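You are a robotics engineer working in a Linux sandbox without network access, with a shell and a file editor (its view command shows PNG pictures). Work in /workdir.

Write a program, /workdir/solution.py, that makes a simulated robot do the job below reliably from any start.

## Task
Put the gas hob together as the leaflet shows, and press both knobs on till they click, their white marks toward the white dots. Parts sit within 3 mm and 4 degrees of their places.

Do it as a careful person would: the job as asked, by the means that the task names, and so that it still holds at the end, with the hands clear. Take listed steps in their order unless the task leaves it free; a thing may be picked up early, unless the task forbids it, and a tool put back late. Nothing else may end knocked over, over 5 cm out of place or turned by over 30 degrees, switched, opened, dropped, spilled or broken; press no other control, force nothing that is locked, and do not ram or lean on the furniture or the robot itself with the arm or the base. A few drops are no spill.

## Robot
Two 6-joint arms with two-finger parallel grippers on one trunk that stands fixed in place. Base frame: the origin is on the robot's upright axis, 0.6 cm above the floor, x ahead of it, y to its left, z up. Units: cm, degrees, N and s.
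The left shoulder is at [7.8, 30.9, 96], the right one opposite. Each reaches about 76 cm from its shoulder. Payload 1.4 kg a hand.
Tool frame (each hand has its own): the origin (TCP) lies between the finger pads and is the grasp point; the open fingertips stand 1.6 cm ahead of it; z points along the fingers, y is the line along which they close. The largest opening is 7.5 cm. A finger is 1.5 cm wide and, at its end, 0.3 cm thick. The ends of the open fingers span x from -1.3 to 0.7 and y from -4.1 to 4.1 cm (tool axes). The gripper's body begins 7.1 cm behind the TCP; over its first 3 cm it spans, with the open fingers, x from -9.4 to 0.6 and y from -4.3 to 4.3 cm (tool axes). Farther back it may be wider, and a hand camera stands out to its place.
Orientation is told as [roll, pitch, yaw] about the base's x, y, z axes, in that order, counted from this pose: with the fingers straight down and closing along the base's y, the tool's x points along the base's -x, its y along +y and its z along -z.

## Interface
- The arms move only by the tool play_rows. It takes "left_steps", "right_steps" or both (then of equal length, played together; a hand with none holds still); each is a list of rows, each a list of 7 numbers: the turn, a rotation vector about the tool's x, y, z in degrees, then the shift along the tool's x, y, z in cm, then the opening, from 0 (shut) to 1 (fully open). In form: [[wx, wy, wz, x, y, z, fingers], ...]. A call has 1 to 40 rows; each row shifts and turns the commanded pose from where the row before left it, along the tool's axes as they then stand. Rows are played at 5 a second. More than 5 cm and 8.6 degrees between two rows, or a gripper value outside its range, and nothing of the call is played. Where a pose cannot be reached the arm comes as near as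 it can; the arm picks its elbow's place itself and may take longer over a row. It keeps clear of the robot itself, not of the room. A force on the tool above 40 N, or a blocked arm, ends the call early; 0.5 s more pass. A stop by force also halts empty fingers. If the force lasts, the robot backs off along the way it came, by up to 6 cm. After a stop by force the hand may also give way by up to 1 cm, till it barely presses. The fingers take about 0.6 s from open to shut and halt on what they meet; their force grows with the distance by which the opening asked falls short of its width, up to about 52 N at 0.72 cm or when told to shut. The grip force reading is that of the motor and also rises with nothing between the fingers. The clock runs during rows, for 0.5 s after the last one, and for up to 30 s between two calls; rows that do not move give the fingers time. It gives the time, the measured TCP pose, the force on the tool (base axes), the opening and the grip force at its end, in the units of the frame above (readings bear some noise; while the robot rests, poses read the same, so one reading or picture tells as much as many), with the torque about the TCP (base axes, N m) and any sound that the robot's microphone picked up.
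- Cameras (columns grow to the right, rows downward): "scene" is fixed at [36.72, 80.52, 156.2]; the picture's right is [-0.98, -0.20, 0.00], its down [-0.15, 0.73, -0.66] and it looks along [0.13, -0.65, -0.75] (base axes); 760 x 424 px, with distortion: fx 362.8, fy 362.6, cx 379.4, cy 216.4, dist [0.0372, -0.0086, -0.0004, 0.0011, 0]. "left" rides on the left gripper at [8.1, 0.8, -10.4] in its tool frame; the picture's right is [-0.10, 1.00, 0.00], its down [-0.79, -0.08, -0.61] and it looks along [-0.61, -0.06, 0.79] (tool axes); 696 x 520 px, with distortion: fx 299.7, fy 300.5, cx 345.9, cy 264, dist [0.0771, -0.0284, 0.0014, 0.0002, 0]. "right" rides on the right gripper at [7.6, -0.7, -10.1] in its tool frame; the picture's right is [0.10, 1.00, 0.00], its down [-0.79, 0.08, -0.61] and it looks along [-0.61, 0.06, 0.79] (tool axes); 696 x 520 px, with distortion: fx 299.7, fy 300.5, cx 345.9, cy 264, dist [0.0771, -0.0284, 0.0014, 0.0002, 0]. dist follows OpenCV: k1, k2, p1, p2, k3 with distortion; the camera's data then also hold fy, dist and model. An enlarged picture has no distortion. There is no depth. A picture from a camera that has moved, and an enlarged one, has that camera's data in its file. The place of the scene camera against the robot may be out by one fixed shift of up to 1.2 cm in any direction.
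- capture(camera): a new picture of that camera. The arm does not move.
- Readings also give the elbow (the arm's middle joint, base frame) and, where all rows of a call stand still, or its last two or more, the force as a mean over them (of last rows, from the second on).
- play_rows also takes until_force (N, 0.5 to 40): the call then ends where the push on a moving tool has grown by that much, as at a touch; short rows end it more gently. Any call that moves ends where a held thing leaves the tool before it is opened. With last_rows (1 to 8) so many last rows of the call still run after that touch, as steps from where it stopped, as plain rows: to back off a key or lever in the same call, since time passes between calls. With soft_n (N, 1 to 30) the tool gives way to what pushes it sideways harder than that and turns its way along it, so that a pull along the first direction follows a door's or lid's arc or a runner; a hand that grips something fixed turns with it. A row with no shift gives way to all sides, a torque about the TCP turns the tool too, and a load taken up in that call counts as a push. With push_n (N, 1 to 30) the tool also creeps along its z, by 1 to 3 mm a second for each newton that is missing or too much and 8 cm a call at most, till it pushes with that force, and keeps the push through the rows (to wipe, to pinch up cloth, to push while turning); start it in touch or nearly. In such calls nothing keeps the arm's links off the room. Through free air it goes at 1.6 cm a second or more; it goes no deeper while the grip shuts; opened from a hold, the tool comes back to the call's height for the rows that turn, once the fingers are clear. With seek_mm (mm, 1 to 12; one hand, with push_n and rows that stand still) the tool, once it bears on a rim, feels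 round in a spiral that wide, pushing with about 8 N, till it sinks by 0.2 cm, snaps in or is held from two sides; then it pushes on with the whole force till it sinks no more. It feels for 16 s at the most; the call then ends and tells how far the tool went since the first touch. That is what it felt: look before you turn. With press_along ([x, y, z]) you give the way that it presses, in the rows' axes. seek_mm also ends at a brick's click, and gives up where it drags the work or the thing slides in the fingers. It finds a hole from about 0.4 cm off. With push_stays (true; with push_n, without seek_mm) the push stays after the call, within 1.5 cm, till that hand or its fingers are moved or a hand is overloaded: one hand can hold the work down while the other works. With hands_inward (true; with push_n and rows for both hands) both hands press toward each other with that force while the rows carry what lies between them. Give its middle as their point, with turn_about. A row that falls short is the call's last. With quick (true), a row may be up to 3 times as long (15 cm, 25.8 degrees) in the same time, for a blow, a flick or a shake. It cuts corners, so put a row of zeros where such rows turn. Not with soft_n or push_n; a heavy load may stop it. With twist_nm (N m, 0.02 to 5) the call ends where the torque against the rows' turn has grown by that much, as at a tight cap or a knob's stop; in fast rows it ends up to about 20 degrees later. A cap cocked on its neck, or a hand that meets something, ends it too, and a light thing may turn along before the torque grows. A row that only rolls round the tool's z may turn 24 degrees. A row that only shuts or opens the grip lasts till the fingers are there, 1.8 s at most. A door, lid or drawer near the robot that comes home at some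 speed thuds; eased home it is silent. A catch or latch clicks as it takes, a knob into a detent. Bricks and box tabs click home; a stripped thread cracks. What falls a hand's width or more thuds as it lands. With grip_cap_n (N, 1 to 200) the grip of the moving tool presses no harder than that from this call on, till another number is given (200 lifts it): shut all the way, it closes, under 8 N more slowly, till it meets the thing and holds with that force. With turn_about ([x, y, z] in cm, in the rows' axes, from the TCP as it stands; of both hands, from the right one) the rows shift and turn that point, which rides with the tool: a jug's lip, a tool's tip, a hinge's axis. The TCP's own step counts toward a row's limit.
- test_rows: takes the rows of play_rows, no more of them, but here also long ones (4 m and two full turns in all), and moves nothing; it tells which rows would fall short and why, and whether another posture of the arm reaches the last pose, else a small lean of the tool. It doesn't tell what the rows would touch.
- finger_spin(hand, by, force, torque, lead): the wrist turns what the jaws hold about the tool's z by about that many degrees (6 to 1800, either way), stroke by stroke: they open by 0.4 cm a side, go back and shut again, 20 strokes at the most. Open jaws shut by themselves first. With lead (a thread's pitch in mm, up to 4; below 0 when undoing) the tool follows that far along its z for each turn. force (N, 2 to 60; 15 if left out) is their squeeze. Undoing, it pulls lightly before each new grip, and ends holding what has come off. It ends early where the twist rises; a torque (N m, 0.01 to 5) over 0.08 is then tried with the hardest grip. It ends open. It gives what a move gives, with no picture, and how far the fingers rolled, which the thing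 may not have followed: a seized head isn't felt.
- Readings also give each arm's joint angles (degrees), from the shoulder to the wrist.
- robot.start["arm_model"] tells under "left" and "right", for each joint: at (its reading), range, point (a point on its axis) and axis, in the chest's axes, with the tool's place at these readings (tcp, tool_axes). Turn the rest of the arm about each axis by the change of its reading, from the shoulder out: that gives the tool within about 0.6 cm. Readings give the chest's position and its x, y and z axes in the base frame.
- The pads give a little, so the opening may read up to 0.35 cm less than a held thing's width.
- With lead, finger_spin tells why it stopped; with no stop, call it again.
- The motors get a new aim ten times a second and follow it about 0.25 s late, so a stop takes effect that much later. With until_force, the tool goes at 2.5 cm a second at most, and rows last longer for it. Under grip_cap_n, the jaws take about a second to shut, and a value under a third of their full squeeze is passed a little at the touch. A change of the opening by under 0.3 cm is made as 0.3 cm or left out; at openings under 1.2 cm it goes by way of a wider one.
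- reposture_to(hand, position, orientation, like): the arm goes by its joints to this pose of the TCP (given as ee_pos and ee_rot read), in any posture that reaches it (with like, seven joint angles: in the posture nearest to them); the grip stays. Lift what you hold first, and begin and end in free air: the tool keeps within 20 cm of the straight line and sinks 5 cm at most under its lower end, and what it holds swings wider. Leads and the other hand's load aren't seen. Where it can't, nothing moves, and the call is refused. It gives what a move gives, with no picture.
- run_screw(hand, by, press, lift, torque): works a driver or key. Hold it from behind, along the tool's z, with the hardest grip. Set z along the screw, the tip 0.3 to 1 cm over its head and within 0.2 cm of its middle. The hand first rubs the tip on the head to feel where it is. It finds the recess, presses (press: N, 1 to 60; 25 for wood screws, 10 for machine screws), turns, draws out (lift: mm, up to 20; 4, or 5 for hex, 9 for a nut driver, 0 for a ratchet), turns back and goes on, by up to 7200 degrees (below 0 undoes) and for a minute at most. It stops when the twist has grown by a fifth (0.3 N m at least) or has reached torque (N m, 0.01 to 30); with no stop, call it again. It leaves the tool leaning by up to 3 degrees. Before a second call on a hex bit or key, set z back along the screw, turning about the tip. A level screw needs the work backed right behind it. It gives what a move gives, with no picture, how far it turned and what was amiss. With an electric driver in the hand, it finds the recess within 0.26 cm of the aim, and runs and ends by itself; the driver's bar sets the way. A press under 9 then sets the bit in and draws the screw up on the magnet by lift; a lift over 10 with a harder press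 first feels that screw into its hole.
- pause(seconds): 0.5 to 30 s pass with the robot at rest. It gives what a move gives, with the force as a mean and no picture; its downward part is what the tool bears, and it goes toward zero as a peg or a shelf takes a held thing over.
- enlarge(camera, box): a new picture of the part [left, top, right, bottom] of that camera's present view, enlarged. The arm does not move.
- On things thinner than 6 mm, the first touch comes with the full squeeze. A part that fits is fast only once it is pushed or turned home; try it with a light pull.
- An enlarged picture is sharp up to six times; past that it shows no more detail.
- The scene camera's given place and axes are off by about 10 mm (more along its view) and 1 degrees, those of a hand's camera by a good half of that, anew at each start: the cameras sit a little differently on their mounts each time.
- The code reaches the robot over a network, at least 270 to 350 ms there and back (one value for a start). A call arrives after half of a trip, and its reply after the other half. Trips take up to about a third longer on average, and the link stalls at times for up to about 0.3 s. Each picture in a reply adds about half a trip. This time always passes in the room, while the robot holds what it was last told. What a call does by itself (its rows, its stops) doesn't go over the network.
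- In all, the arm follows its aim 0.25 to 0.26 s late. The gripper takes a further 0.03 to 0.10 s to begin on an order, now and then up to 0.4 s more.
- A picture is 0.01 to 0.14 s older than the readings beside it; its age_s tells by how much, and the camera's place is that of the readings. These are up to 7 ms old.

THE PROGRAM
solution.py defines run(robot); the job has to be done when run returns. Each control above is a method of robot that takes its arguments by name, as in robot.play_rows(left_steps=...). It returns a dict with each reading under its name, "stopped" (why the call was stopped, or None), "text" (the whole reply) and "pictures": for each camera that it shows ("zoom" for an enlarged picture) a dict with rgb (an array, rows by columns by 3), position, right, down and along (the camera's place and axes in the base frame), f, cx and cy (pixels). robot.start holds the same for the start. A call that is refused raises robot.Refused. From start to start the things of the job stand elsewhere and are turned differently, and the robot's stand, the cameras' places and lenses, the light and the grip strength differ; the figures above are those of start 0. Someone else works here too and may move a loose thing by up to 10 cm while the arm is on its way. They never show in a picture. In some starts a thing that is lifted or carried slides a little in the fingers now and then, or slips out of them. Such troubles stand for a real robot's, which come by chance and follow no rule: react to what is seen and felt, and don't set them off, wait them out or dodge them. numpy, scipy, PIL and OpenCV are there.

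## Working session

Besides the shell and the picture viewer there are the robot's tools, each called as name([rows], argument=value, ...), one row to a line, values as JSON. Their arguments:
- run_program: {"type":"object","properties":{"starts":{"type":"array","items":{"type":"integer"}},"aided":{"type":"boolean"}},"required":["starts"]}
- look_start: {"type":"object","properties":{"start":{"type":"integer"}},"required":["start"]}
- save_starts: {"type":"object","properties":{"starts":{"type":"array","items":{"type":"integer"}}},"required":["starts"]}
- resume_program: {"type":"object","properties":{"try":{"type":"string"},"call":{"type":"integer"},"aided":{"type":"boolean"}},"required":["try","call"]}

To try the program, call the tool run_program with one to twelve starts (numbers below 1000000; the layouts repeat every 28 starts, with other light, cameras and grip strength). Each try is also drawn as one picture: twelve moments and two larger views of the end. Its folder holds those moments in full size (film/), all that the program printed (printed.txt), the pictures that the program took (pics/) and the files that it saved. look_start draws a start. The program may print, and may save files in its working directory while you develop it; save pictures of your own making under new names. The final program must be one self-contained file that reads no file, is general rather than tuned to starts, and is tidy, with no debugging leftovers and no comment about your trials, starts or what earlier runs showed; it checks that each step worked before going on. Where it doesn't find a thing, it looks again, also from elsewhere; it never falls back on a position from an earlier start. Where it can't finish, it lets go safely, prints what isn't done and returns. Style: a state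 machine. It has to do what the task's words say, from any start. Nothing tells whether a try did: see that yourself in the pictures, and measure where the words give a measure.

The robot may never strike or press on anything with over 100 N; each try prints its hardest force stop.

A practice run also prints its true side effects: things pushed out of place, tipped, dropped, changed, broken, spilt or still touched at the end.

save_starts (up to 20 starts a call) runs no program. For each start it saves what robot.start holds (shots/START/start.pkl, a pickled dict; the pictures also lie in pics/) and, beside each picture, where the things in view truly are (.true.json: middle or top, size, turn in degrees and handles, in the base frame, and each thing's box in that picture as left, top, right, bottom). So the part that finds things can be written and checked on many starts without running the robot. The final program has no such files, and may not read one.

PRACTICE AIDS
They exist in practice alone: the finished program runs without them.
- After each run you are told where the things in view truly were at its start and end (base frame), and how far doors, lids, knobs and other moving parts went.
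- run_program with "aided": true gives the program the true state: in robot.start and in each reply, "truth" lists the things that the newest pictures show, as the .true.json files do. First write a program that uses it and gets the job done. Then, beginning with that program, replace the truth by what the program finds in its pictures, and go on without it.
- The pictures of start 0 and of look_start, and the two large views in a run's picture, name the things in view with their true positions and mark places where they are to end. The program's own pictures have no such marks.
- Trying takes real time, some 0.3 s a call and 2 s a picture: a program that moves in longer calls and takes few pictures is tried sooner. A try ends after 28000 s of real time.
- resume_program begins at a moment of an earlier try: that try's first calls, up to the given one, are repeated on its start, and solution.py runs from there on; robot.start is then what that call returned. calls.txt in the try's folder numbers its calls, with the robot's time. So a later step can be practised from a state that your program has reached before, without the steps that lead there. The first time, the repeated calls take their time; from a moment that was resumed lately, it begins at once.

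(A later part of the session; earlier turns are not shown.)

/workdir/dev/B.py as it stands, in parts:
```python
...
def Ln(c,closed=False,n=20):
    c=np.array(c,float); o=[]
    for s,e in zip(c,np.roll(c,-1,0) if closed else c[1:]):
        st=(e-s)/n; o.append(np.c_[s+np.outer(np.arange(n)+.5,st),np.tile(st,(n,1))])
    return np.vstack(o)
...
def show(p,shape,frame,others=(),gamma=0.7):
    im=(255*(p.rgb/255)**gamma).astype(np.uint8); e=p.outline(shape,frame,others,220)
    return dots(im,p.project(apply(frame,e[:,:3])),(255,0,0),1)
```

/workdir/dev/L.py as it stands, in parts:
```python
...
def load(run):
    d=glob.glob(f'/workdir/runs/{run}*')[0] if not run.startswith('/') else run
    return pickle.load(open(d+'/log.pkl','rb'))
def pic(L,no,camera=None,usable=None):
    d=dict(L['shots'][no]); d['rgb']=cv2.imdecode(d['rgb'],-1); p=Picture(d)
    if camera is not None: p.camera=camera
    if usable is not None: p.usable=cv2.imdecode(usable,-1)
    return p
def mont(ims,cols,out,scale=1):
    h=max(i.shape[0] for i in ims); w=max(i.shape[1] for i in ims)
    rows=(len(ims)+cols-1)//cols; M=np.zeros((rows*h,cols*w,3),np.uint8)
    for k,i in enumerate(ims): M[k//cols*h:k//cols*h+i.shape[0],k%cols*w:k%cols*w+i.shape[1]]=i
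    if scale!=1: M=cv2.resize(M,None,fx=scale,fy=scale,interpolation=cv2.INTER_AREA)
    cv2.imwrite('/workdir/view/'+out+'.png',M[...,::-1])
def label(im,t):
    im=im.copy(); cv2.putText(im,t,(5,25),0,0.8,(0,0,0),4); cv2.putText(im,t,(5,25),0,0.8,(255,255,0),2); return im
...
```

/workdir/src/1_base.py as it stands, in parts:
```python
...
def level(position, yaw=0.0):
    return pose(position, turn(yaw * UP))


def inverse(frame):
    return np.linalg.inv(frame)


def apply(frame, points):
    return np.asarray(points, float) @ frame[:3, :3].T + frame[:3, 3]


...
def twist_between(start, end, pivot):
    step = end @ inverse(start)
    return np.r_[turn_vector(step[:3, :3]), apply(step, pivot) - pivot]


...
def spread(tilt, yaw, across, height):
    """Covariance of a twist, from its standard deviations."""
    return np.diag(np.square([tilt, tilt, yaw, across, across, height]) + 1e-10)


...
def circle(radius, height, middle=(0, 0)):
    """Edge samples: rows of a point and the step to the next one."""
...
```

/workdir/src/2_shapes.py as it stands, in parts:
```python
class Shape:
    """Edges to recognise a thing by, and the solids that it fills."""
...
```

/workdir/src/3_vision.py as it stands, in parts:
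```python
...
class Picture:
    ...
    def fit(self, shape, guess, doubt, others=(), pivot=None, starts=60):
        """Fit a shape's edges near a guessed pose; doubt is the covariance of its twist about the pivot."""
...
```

View /workdir/view/a.png

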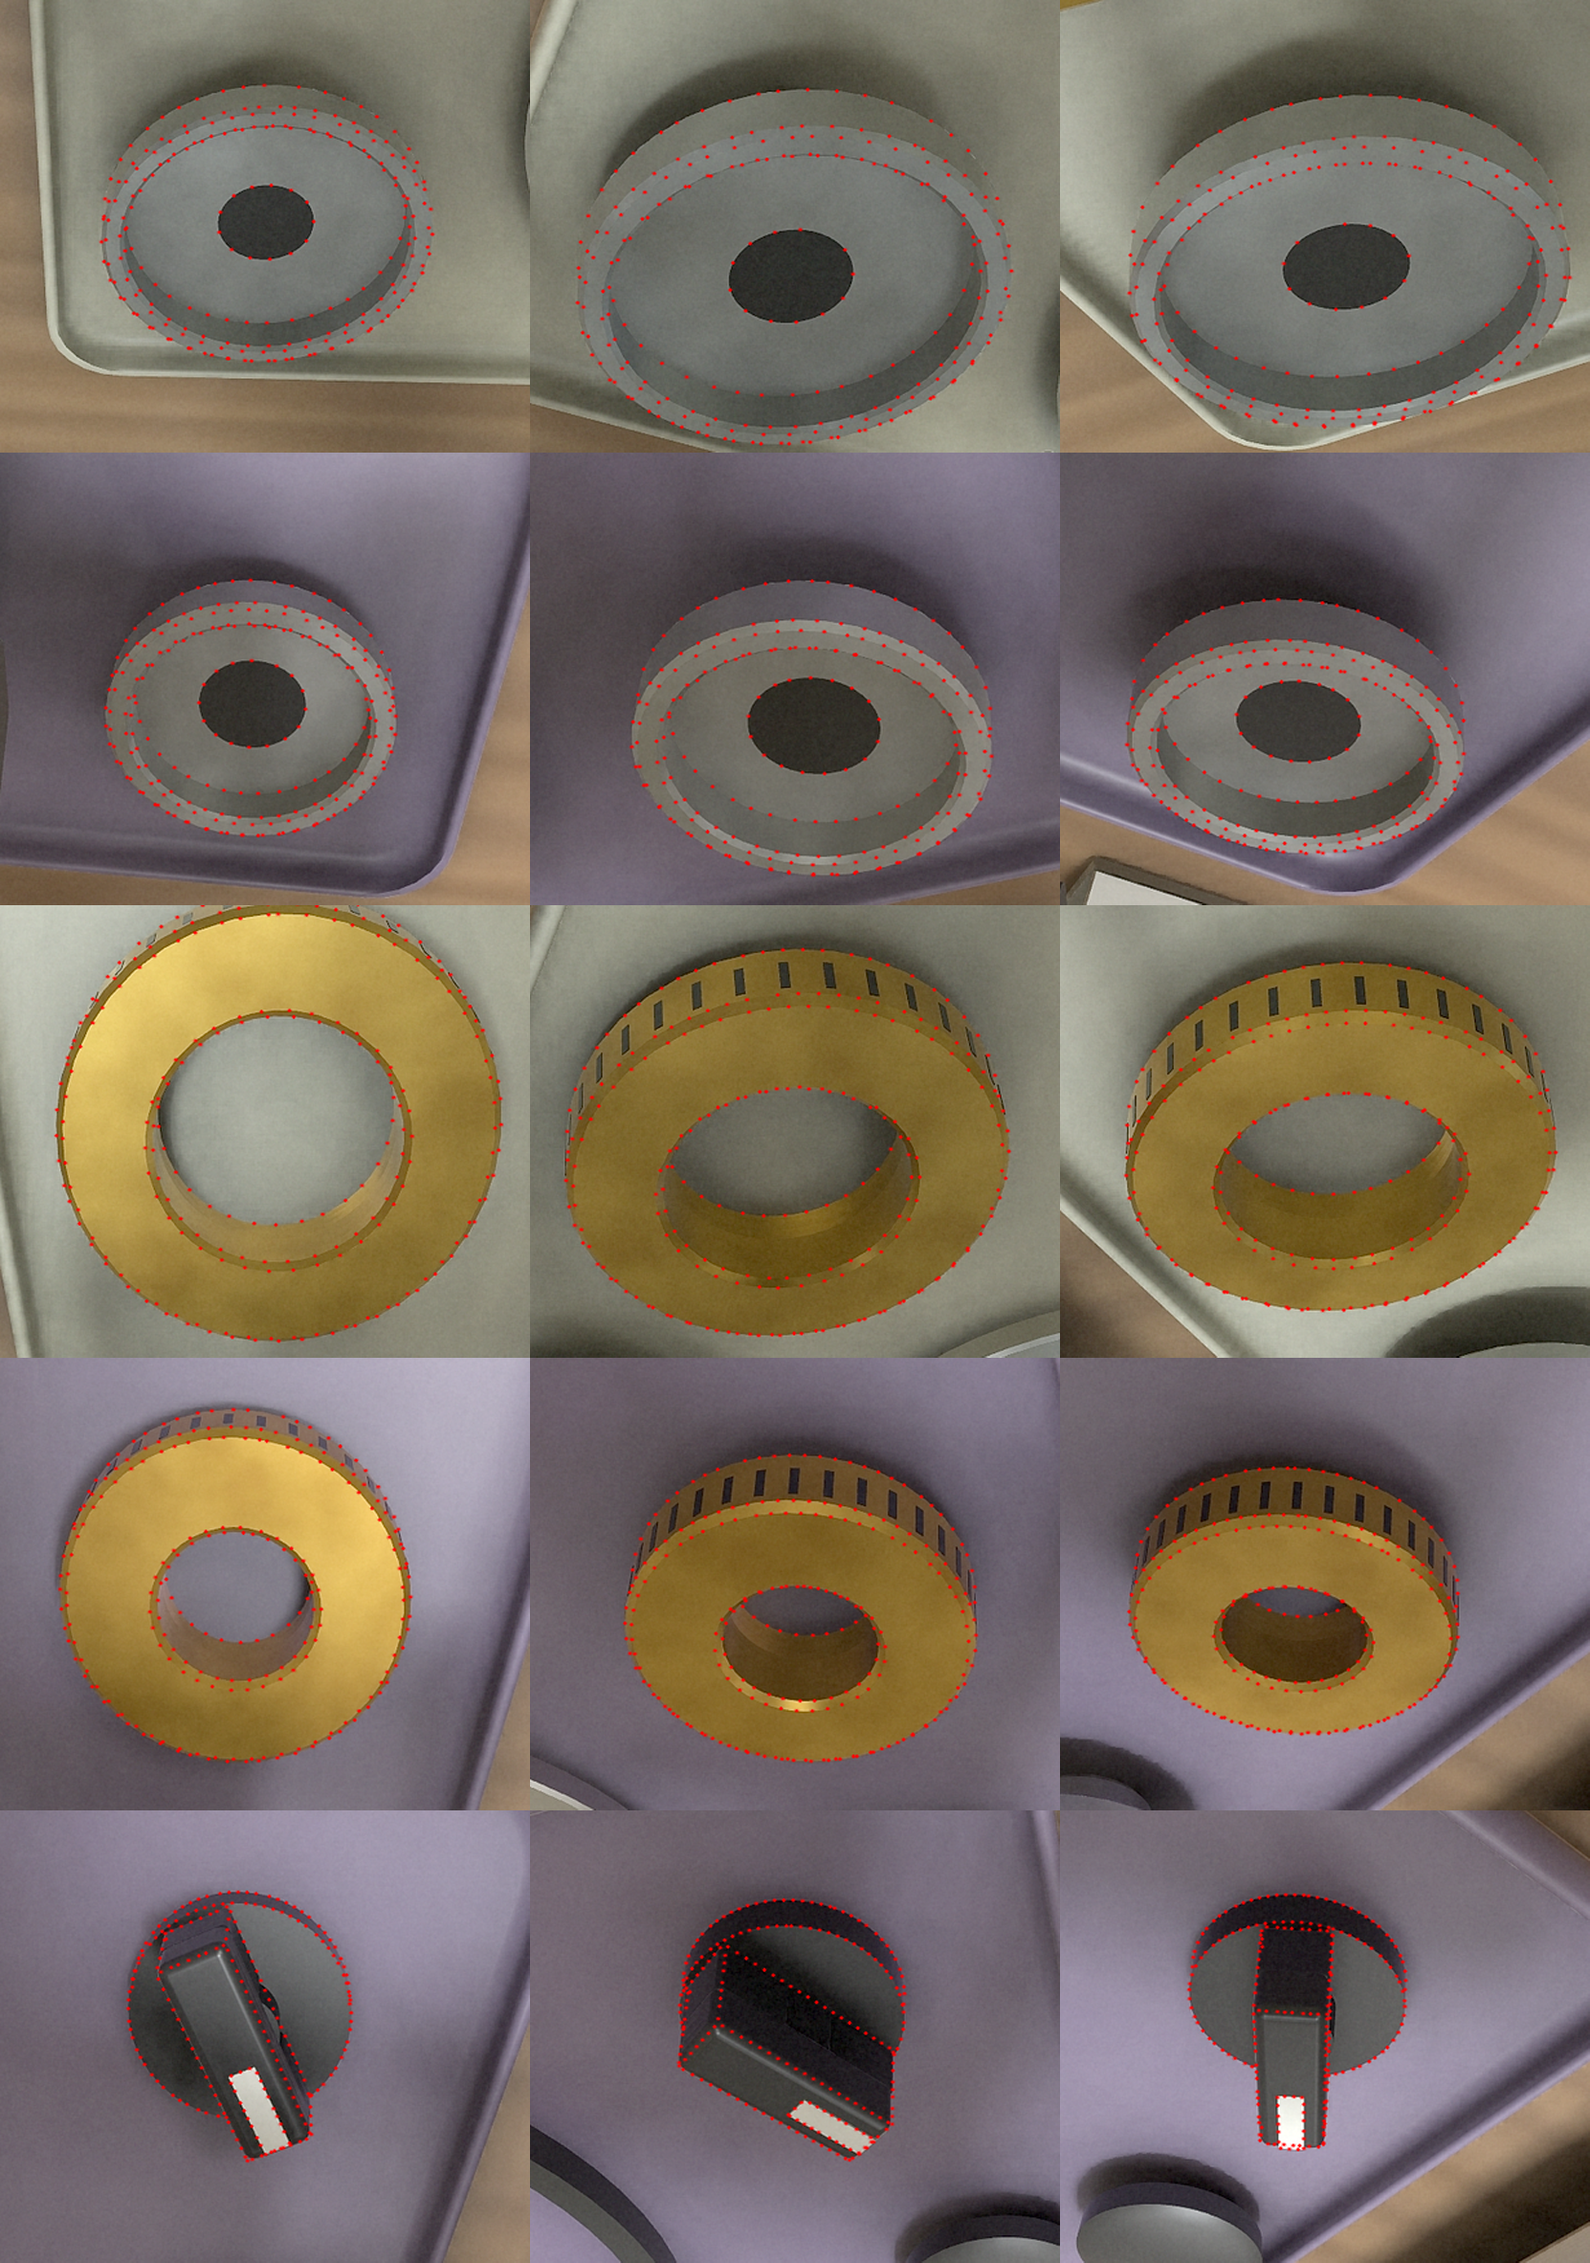

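```bash
cd /workdir/dev && cat > g4.py <<'EOF'
from B import *
import json
L=load('010'); V=L['extra']['views']; M=L['extra']['hob']@inverse(L['extra']['H0'])
for s in (19,0,8,3,14):
  for f in glob.glob(f'../shots/{s}/pics/*.true.json'):
    t=json.load(open(f))
    for x in (t if isinstance(t,list) else t['things']):
        if not any(k in x['name'] for k in ('burner','flame','drip','pan s','gas')): print(s,x)
def rr(a,b,z): return np.vstack([Ln([(s*a,-b+2,z),(s*a,b-2,z)],n=100) for s in(1,-1)]+[Ln([(-a+2,s*b,z),(a-2,s*b,z)],n=140) for s in(1,-1)])
def tray(p): return Shape([rr(19.5-p['o'],14-p['o'],p['zo']),rr(19.5-p['i'],14-p['i'],p['zi']),rr(19.5-p['f'],14-p['f'],.4)],[])
par=dict(o=0,zo=1.2,i=.45,zi=1.2,f=.9)
ims=[]
for i in (18,3,38,35,24,39):
    n,sg,no,cam,c,yaw,us=V[i]; p=pic(L,no,cam,us)
    g=M@(level([49.1,40.3,73.7],-1) if sg>0 else level([45.3,-37.9,73.7],-3))
    f=p.fit(tray(par),g,spread(.01,1,.5,.05)); print(f.score,twist_between(g,f.pose,g[:3,3])); ims.append(show(p,tray(par),f.pose))
mont(ims,2,'a')
EOF
python3 g4.py
```

```text
0.6246867528143092 [-0.   -0.    0.04  0.51  0.31 -0.06]
0.5060038735420728 [ 0.    0.   -0.17  0.09 -0.06  0.  ]
0.5833592951005733 [ 0.   -0.    0.35 -0.15 -0.56 -0.09]
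0.5206264511332052 [ 0.   -0.    0.64  0.11 -0.19 -0.  ]
0.3879648350352553 [-0.   -0.    0.71  0.43  0.39  0.  ]
0.5589121392309481 [ 0.   -0.    0.45  0.56  0.26  0.01]
```

View /workdir/view/a.png

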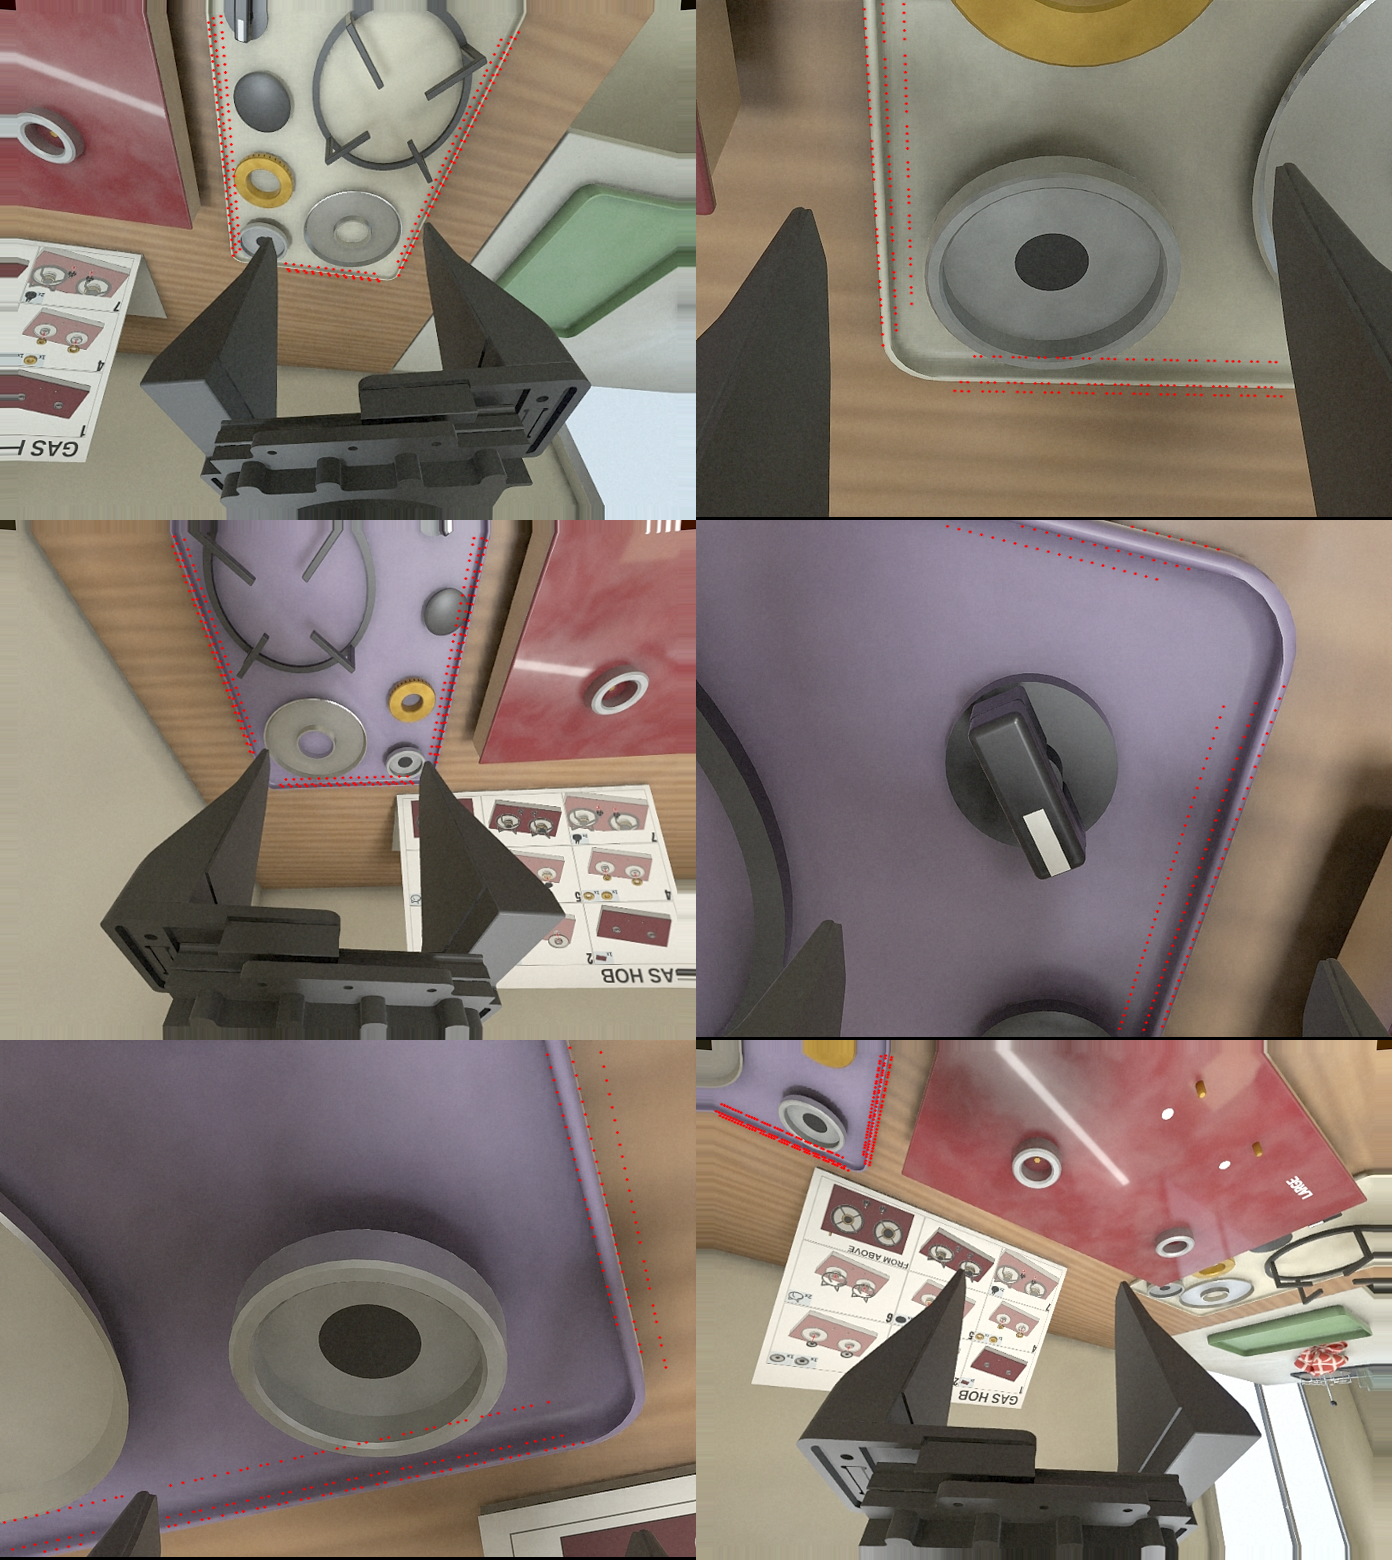

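```bash
cd /workdir/dev && cat > T.py <<'EOF'
import json,glob,numpy as np
def truth(s):
    out=[]
    for f in sorted(glob.glob(f'/workdir/shots/{s%28}/pics/*.true.json')):
        t=json.load(open(f))
        for x in (t if isinstance(t,list) else t['things']):
            if not any(y['name']==x['name'] and y.get('centre')==x.get('centre') for y in out): out.append(x)
    return out
EOF
cat > g5.py <<'EOF'
from L import *
from T import *
ims=[];names=set()
for s in range(28):
    im=np.full((250,420,3),255,np.uint8); P=lambda p:(int(210-p[1]*2.7),int(275-p[0]*2.7))
    tr=truth(s)
    for t in tr:
        names.add(t['name'])
        if 'centre' not in t: continue
        c=t['centre']
        if any(k in t['name'] for k in ('tray','hob','leaf')):
            F=level(c,t['yaw']); cv2.polylines(im,[np.array([P(apply(F,[a*t['size'][0]/2,b*t['size'][1]/2,0])) for a,b in((1,1),(1,-1),(-1,-1),(-1,1))])],True,(255,0,0) if 'leaf' in t['name'] else (150,150,150))
        else:
            cv2.circle(im,P(c),int(t['size'][0]*1.35),(0,0,255) if 'base' in t['name'] else (0,0,0))
            if 'knob' in t['name']: cv2.line(im,P(c),P(apply(level(c,t['yaw']+90),[4,0,0])),(0,150,0),2)
    for y in (30,-30): cv2.circle(im,P((6,y)),int(68*2.7),(200,230,200))
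    ims.append(label(im,f'{s} n{len(tr)}'))
print(names)
mont(ims,4,'a')
EOF
python3 g5.py; ls ../runs/010_start19 ../shots/0 ../shots/0/pics
```

```text
{'large burner cap', 'pan support', 'large flame ring', 'small burner base', 'small burner cap', 'gas knob', 'flowered teacup', 'drip plate', 'large burner base', 'purple burner tray', 'small flame ring', 'cream burner tray', 'gas hob'}
../runs/010_start19:
calls.txt
film
film.png
log.pkl
pics
printed.txt
solution.py

../shots/0:
pics
start.pkl

../shots/0/pics:
000_left.json
000_left.png
000_left.true.json
000_right.json
000_right.png
000_right.true.json
000_scene.json
000_scene.png
000_scene.true.json
```

View /workdir/view/a.png

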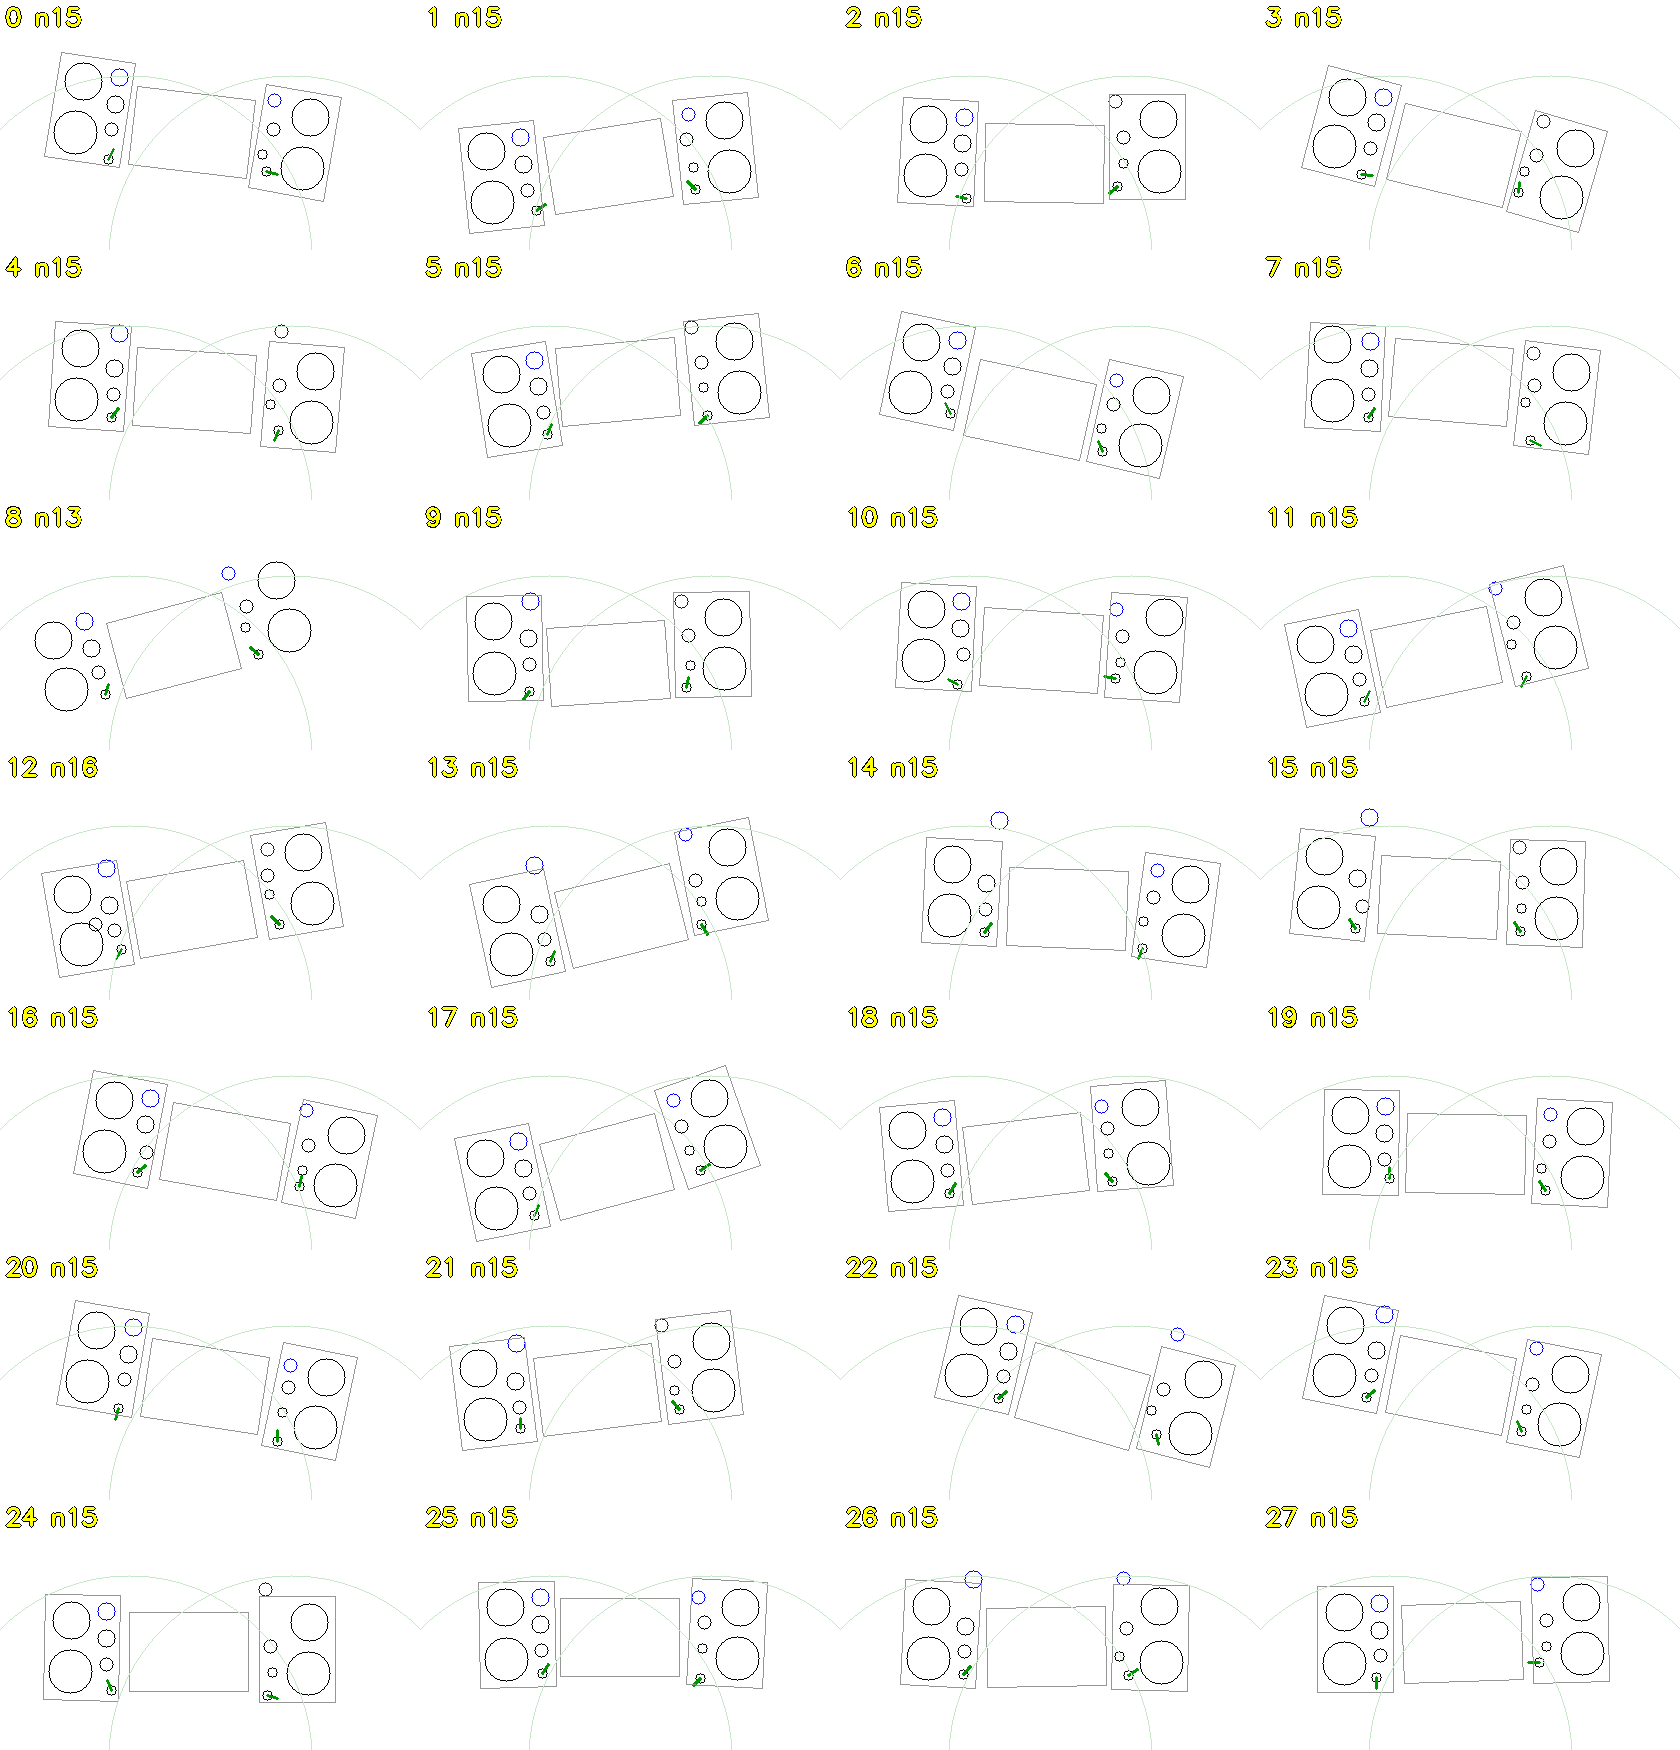

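```bash
cd /workdir/dev && cat > g6.py <<'EOF'
from L import *
from T import *
for s in range(28):
    tr=truth(s); z=[t for t in tr if t['name']=='gas hob'][0]['foot_top_z'][0]
    for t in tr:
        if 'tray' in t['name'] or 'hob' in t['name']: continue
        if t['tilt'] or abs(t['foot_top_z'][0]-z-.4)>.11: print(s,t['name'],t['centre'],t['tilt'],np.array(t['foot_top_z'])-z)
st=pickle.load(open('../shots/0/start.pkl','rb')); print(st['arm_model']['left']); print([k for k in st])
EOF
python3 g6.py; head -c 1500 ../runs/010_start19/calls.txt; tail -c 600 ../runs/010_start19/calls.txt
```

```text
4 small burner base [71.6, -26.5, 74.3] 0 [0.  2.5]
12 flowered teacup [37.1, 42.3, 58.0] 0 [-19.6 -13.1]
13 large burner base [59.2, 35.2, 75.8] 0 [0.  2.5]
14 large burner base [75.9, 18.7, 75.6] 0 [0.  2.5]
15 large burner base [76.7, 37.2, 74.7] 0 [0.  2.5]
15 large burner cap [43.9, 40.0, 74.7] 3 [0.3 2.2]
16 large burner cap [45.2, 23.4, 74.4] 3 [0.3 2.1]
22 small burner base [70.6, -47.1, 75.9] 0 [0.  2.5]
22 small burner cap [42.4, -37.6, 75.9] 4 [0.3 2.1]
24 small burner base [68.8, -20.4, 76.0] 0 [0.  2.5]
26 large burner base [72.4, 28.2, 75.2] 0 [0.  2.5]
26 small burner base [72.6, -27.2, 75.2] 0 [0.  2.5]
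{'at': [-28.37, 6.45, 0.0, 87.8, 85.65, 90.51, -28.01], 'range': [[-148.0, 173.0], [-88.0, 118.0], [0.0, 0.0], [2.0, 175.0], [-88.0, 88.0], [2.0, 178.0], [-118.0, 118.0]], 'point': [[6.0, 30.0, -4.09], [7.76, 30.95, 0.0], [7.76, 30.95, 0.0], [10.37, 32.36, 26.23], [32.26, 44.18, 30.4], [35.75, 46.06, 23.01], [32.26, 44.22, 19.47]], 'axis': [[0.0, 0.0, -1.0], [-0.4752, 0.8799, 0.0], [0.0, 0.0, 0.0], [-0.4752, 0.8799, 0.0], [-0.4752, 0.8799, 0.0], [0.8799, 0.4752, 0.0017], [0.0027, -0.0087, 1.0]], 'slides': [False, False, False, False, False, False, False], 'tcp': [27.82, 44.3, 6.38], 'tool_axes': [[-1.0, -0.0063, 0.0027], [-0.0063, 0.9999, 0.0087], [-0.0027, 0.0087, -1.0]]}
['stopped', 'text', 'clock', 'left_ee_pos', 'left_ee_rot', 'left_contact_force', 'left_moment', 'left_gripper_width', 'left_grip_force', 'left_joint angles', 'left_elbow', 'right_ee_pos', 'right_ee_rot', 'right_contact_force', 'right_moment', 'right_gripper_width', 'right_grip_force', 'right_joint angles', 'right_elbow', 'chest position', 'chest axes', 'pictures', 'arm_model']
1 2.9 s play_rows
2 5.9 s play_rows
3 10.5 s play_rows
4 10.8 s capture
5 11.5 s enlarge
6 12.2 s capture
7 16.6 s play_rows
8 16.9 s capture
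9 21.3 s play_rows
10 21.6 s capture
11 26.0 s play_rows
12 26.3 s capture
13 30.7 s play_rows
14 31.0 s capture
15 34.4 s play_rows
16 35.8 s play_rows
17 37.2 s play_rows
18 38.6 s play_rows
19 40.0 s play_rows
20 40.3 s capture
21 42.9 s play_rows
22 44.3 s play_rows
23 45.7 s play_rows
24 47.1 s play_rows
25 48.5 s play_rows
26 49.9 s play_rows
27 50.2 s capture
28 52.7 s play_rows
29 54.1 s play_rows
30 55.5 s play_rows
31 56.9 s play_rows
32 57.2 s capture
33 59.6 s play_rows
34 61.0 s play_rows
35 61.3 s capture
36 63.9 s play_rows
37 65.3 s play_rows
38 65.7 s capture
39 67.8 s play_rows
40 70.3 s play_rows
41 71.7 s play_rows
42 73.1 s play_rows
43 74.5 s play_rows
44 75.9 s play_rows
45 77.3 s play_rows
46 78.7 s play_rows
47 80.1 s play_rows
48 81.5 s play_rows
49 82.9 s play_rows
50 85.6 s play_rows
51 87.4 s play_rows
52 89.8 s play_rows
53 95.3 s play_rows
54 95.6 s enlarge
55 99.7 s play_rows
56 100.0 s enlarge
57 104.8 s play_rows
58 105.1 s enlarge
59 109.8 s play_rows
60 110.1 s enlarge
61 113.6 s play_rows
62 113.9 s enlarge
63 118.5 s play_rows
64 118.8 s enlarge
65 122.9 s play_rows
66 123.2 s enlarge
67 128.1 s play_rows
68 128.4 s enlarge
69 133.0 s play_rows
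70 133.3 s enlarge
71 137.0 s play_rows
72 137.3 s enlarge
73 140.9 s play_rows
74 141.2 s enlarge
75 145.9 s play_rows
76 146.2 s enlarge
77 150.2 s play_ros enlarge
152 300.4 s play_rows
153 300.7 s enlarge
154 305.5 s play_rows
155 305.8 s enlarge
156 309.2 s play_rows
157 309.5 s enlarge
158 313.2 s play_rows
159 313.5 s enlarge
160 318.4 s play_rows
161 318.6 s enlarge
162 322.7 s play_rows
163 323.0 s enlarge
164 326.9 s play_rows
165 327.2 s enlarge
166 332.7 s play_rows
167 333.0 s enlarge
168 336.8 s play_rows
169 337.1 s enlarge
170 340.8 s play_rows
171 341.1 s enlarge
172 346.1 s play_rows
173 346.4 s enlarge
174 350.9 s play_rows
175 353.9 s play_rows
176 354.2 s capture
177 358.3 s play_rows
178 358.6 s capture
179 362.8 s play_rows
```

save_starts(starts=[36,42,43,70])

```text
shots/36: start.pkl, pics/000_scene.true.json, pics/000_right.true.json, pics/000_left.true.json
shots/42: start.pkl, pics/000_scene.true.json, pics/000_right.true.json, pics/000_left.true.json
shots/43: start.pkl, pics/000_scene.true.json, pics/000_right.true.json, pics/000_left.true.json
shots/70: start.pkl, pics/000_scene.true.json, pics/000_right.true.json, pics/000_left.true.json
```

```bash
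cd /workdir/dev && sed -i 's/{s%28}/{s}/' T.py && python3 -c "
from T import *
for s in (8,36,14,42,70,15,43):
    print(s,[(t['name'][:7],t['centre'],t['yaw']) for t in truth(s) if 'base' in t['name'] or 'hob' in t['name']])
"
```

```text
8 [('gas hob', [47.9, 13.3, 77.7], -75.0), ('large b', [56.7, 46.4, 75.4], 105.0), ('small b', [74.6, -6.9, 75.4], -159.0)]
36 [('gas hob', [47.9, 13.3, 77.1], -75.0), ('large b', [56.7, 46.3, 74.9], 105.0), ('small b', [74.6, -7.0, 74.9], -159.0)]
14 [('gas hob', [43.0, -6.5, 78.2], -92.0), ('large b', [75.9, 18.7, 75.6], -115.0), ('small b', [57.2, -39.9, 76.0], 82.0)]
42 [('gas hob', [43.0, -6.5, 77.7], -92.0), ('large b', [75.9, 18.7, 75.1], -115.0), ('small b', [57.2, -39.9, 75.5], 82.0)]
70 [('gas hob', [43.0, -6.5, 78.7], -92.0), ('large b', [75.9, 18.7, 76.0], -115.0), ('small b', [57.2, -39.9, 76.4], 82.0)]
15 [('gas hob', [47.2, 11.5, 77.4], -93.0), ('large b', [76.7, 37.2, 74.7], -115.0), ('small b', [65.8, -18.2, 75.1], 144.0)]
43 [('gas hob', [47.2, 11.5, 77.2], -93.0), ('large b', [76.7, 37.2, 74.6], -115.0), ('small b', [65.8, -18.2, 75.0], 144.0)]
```

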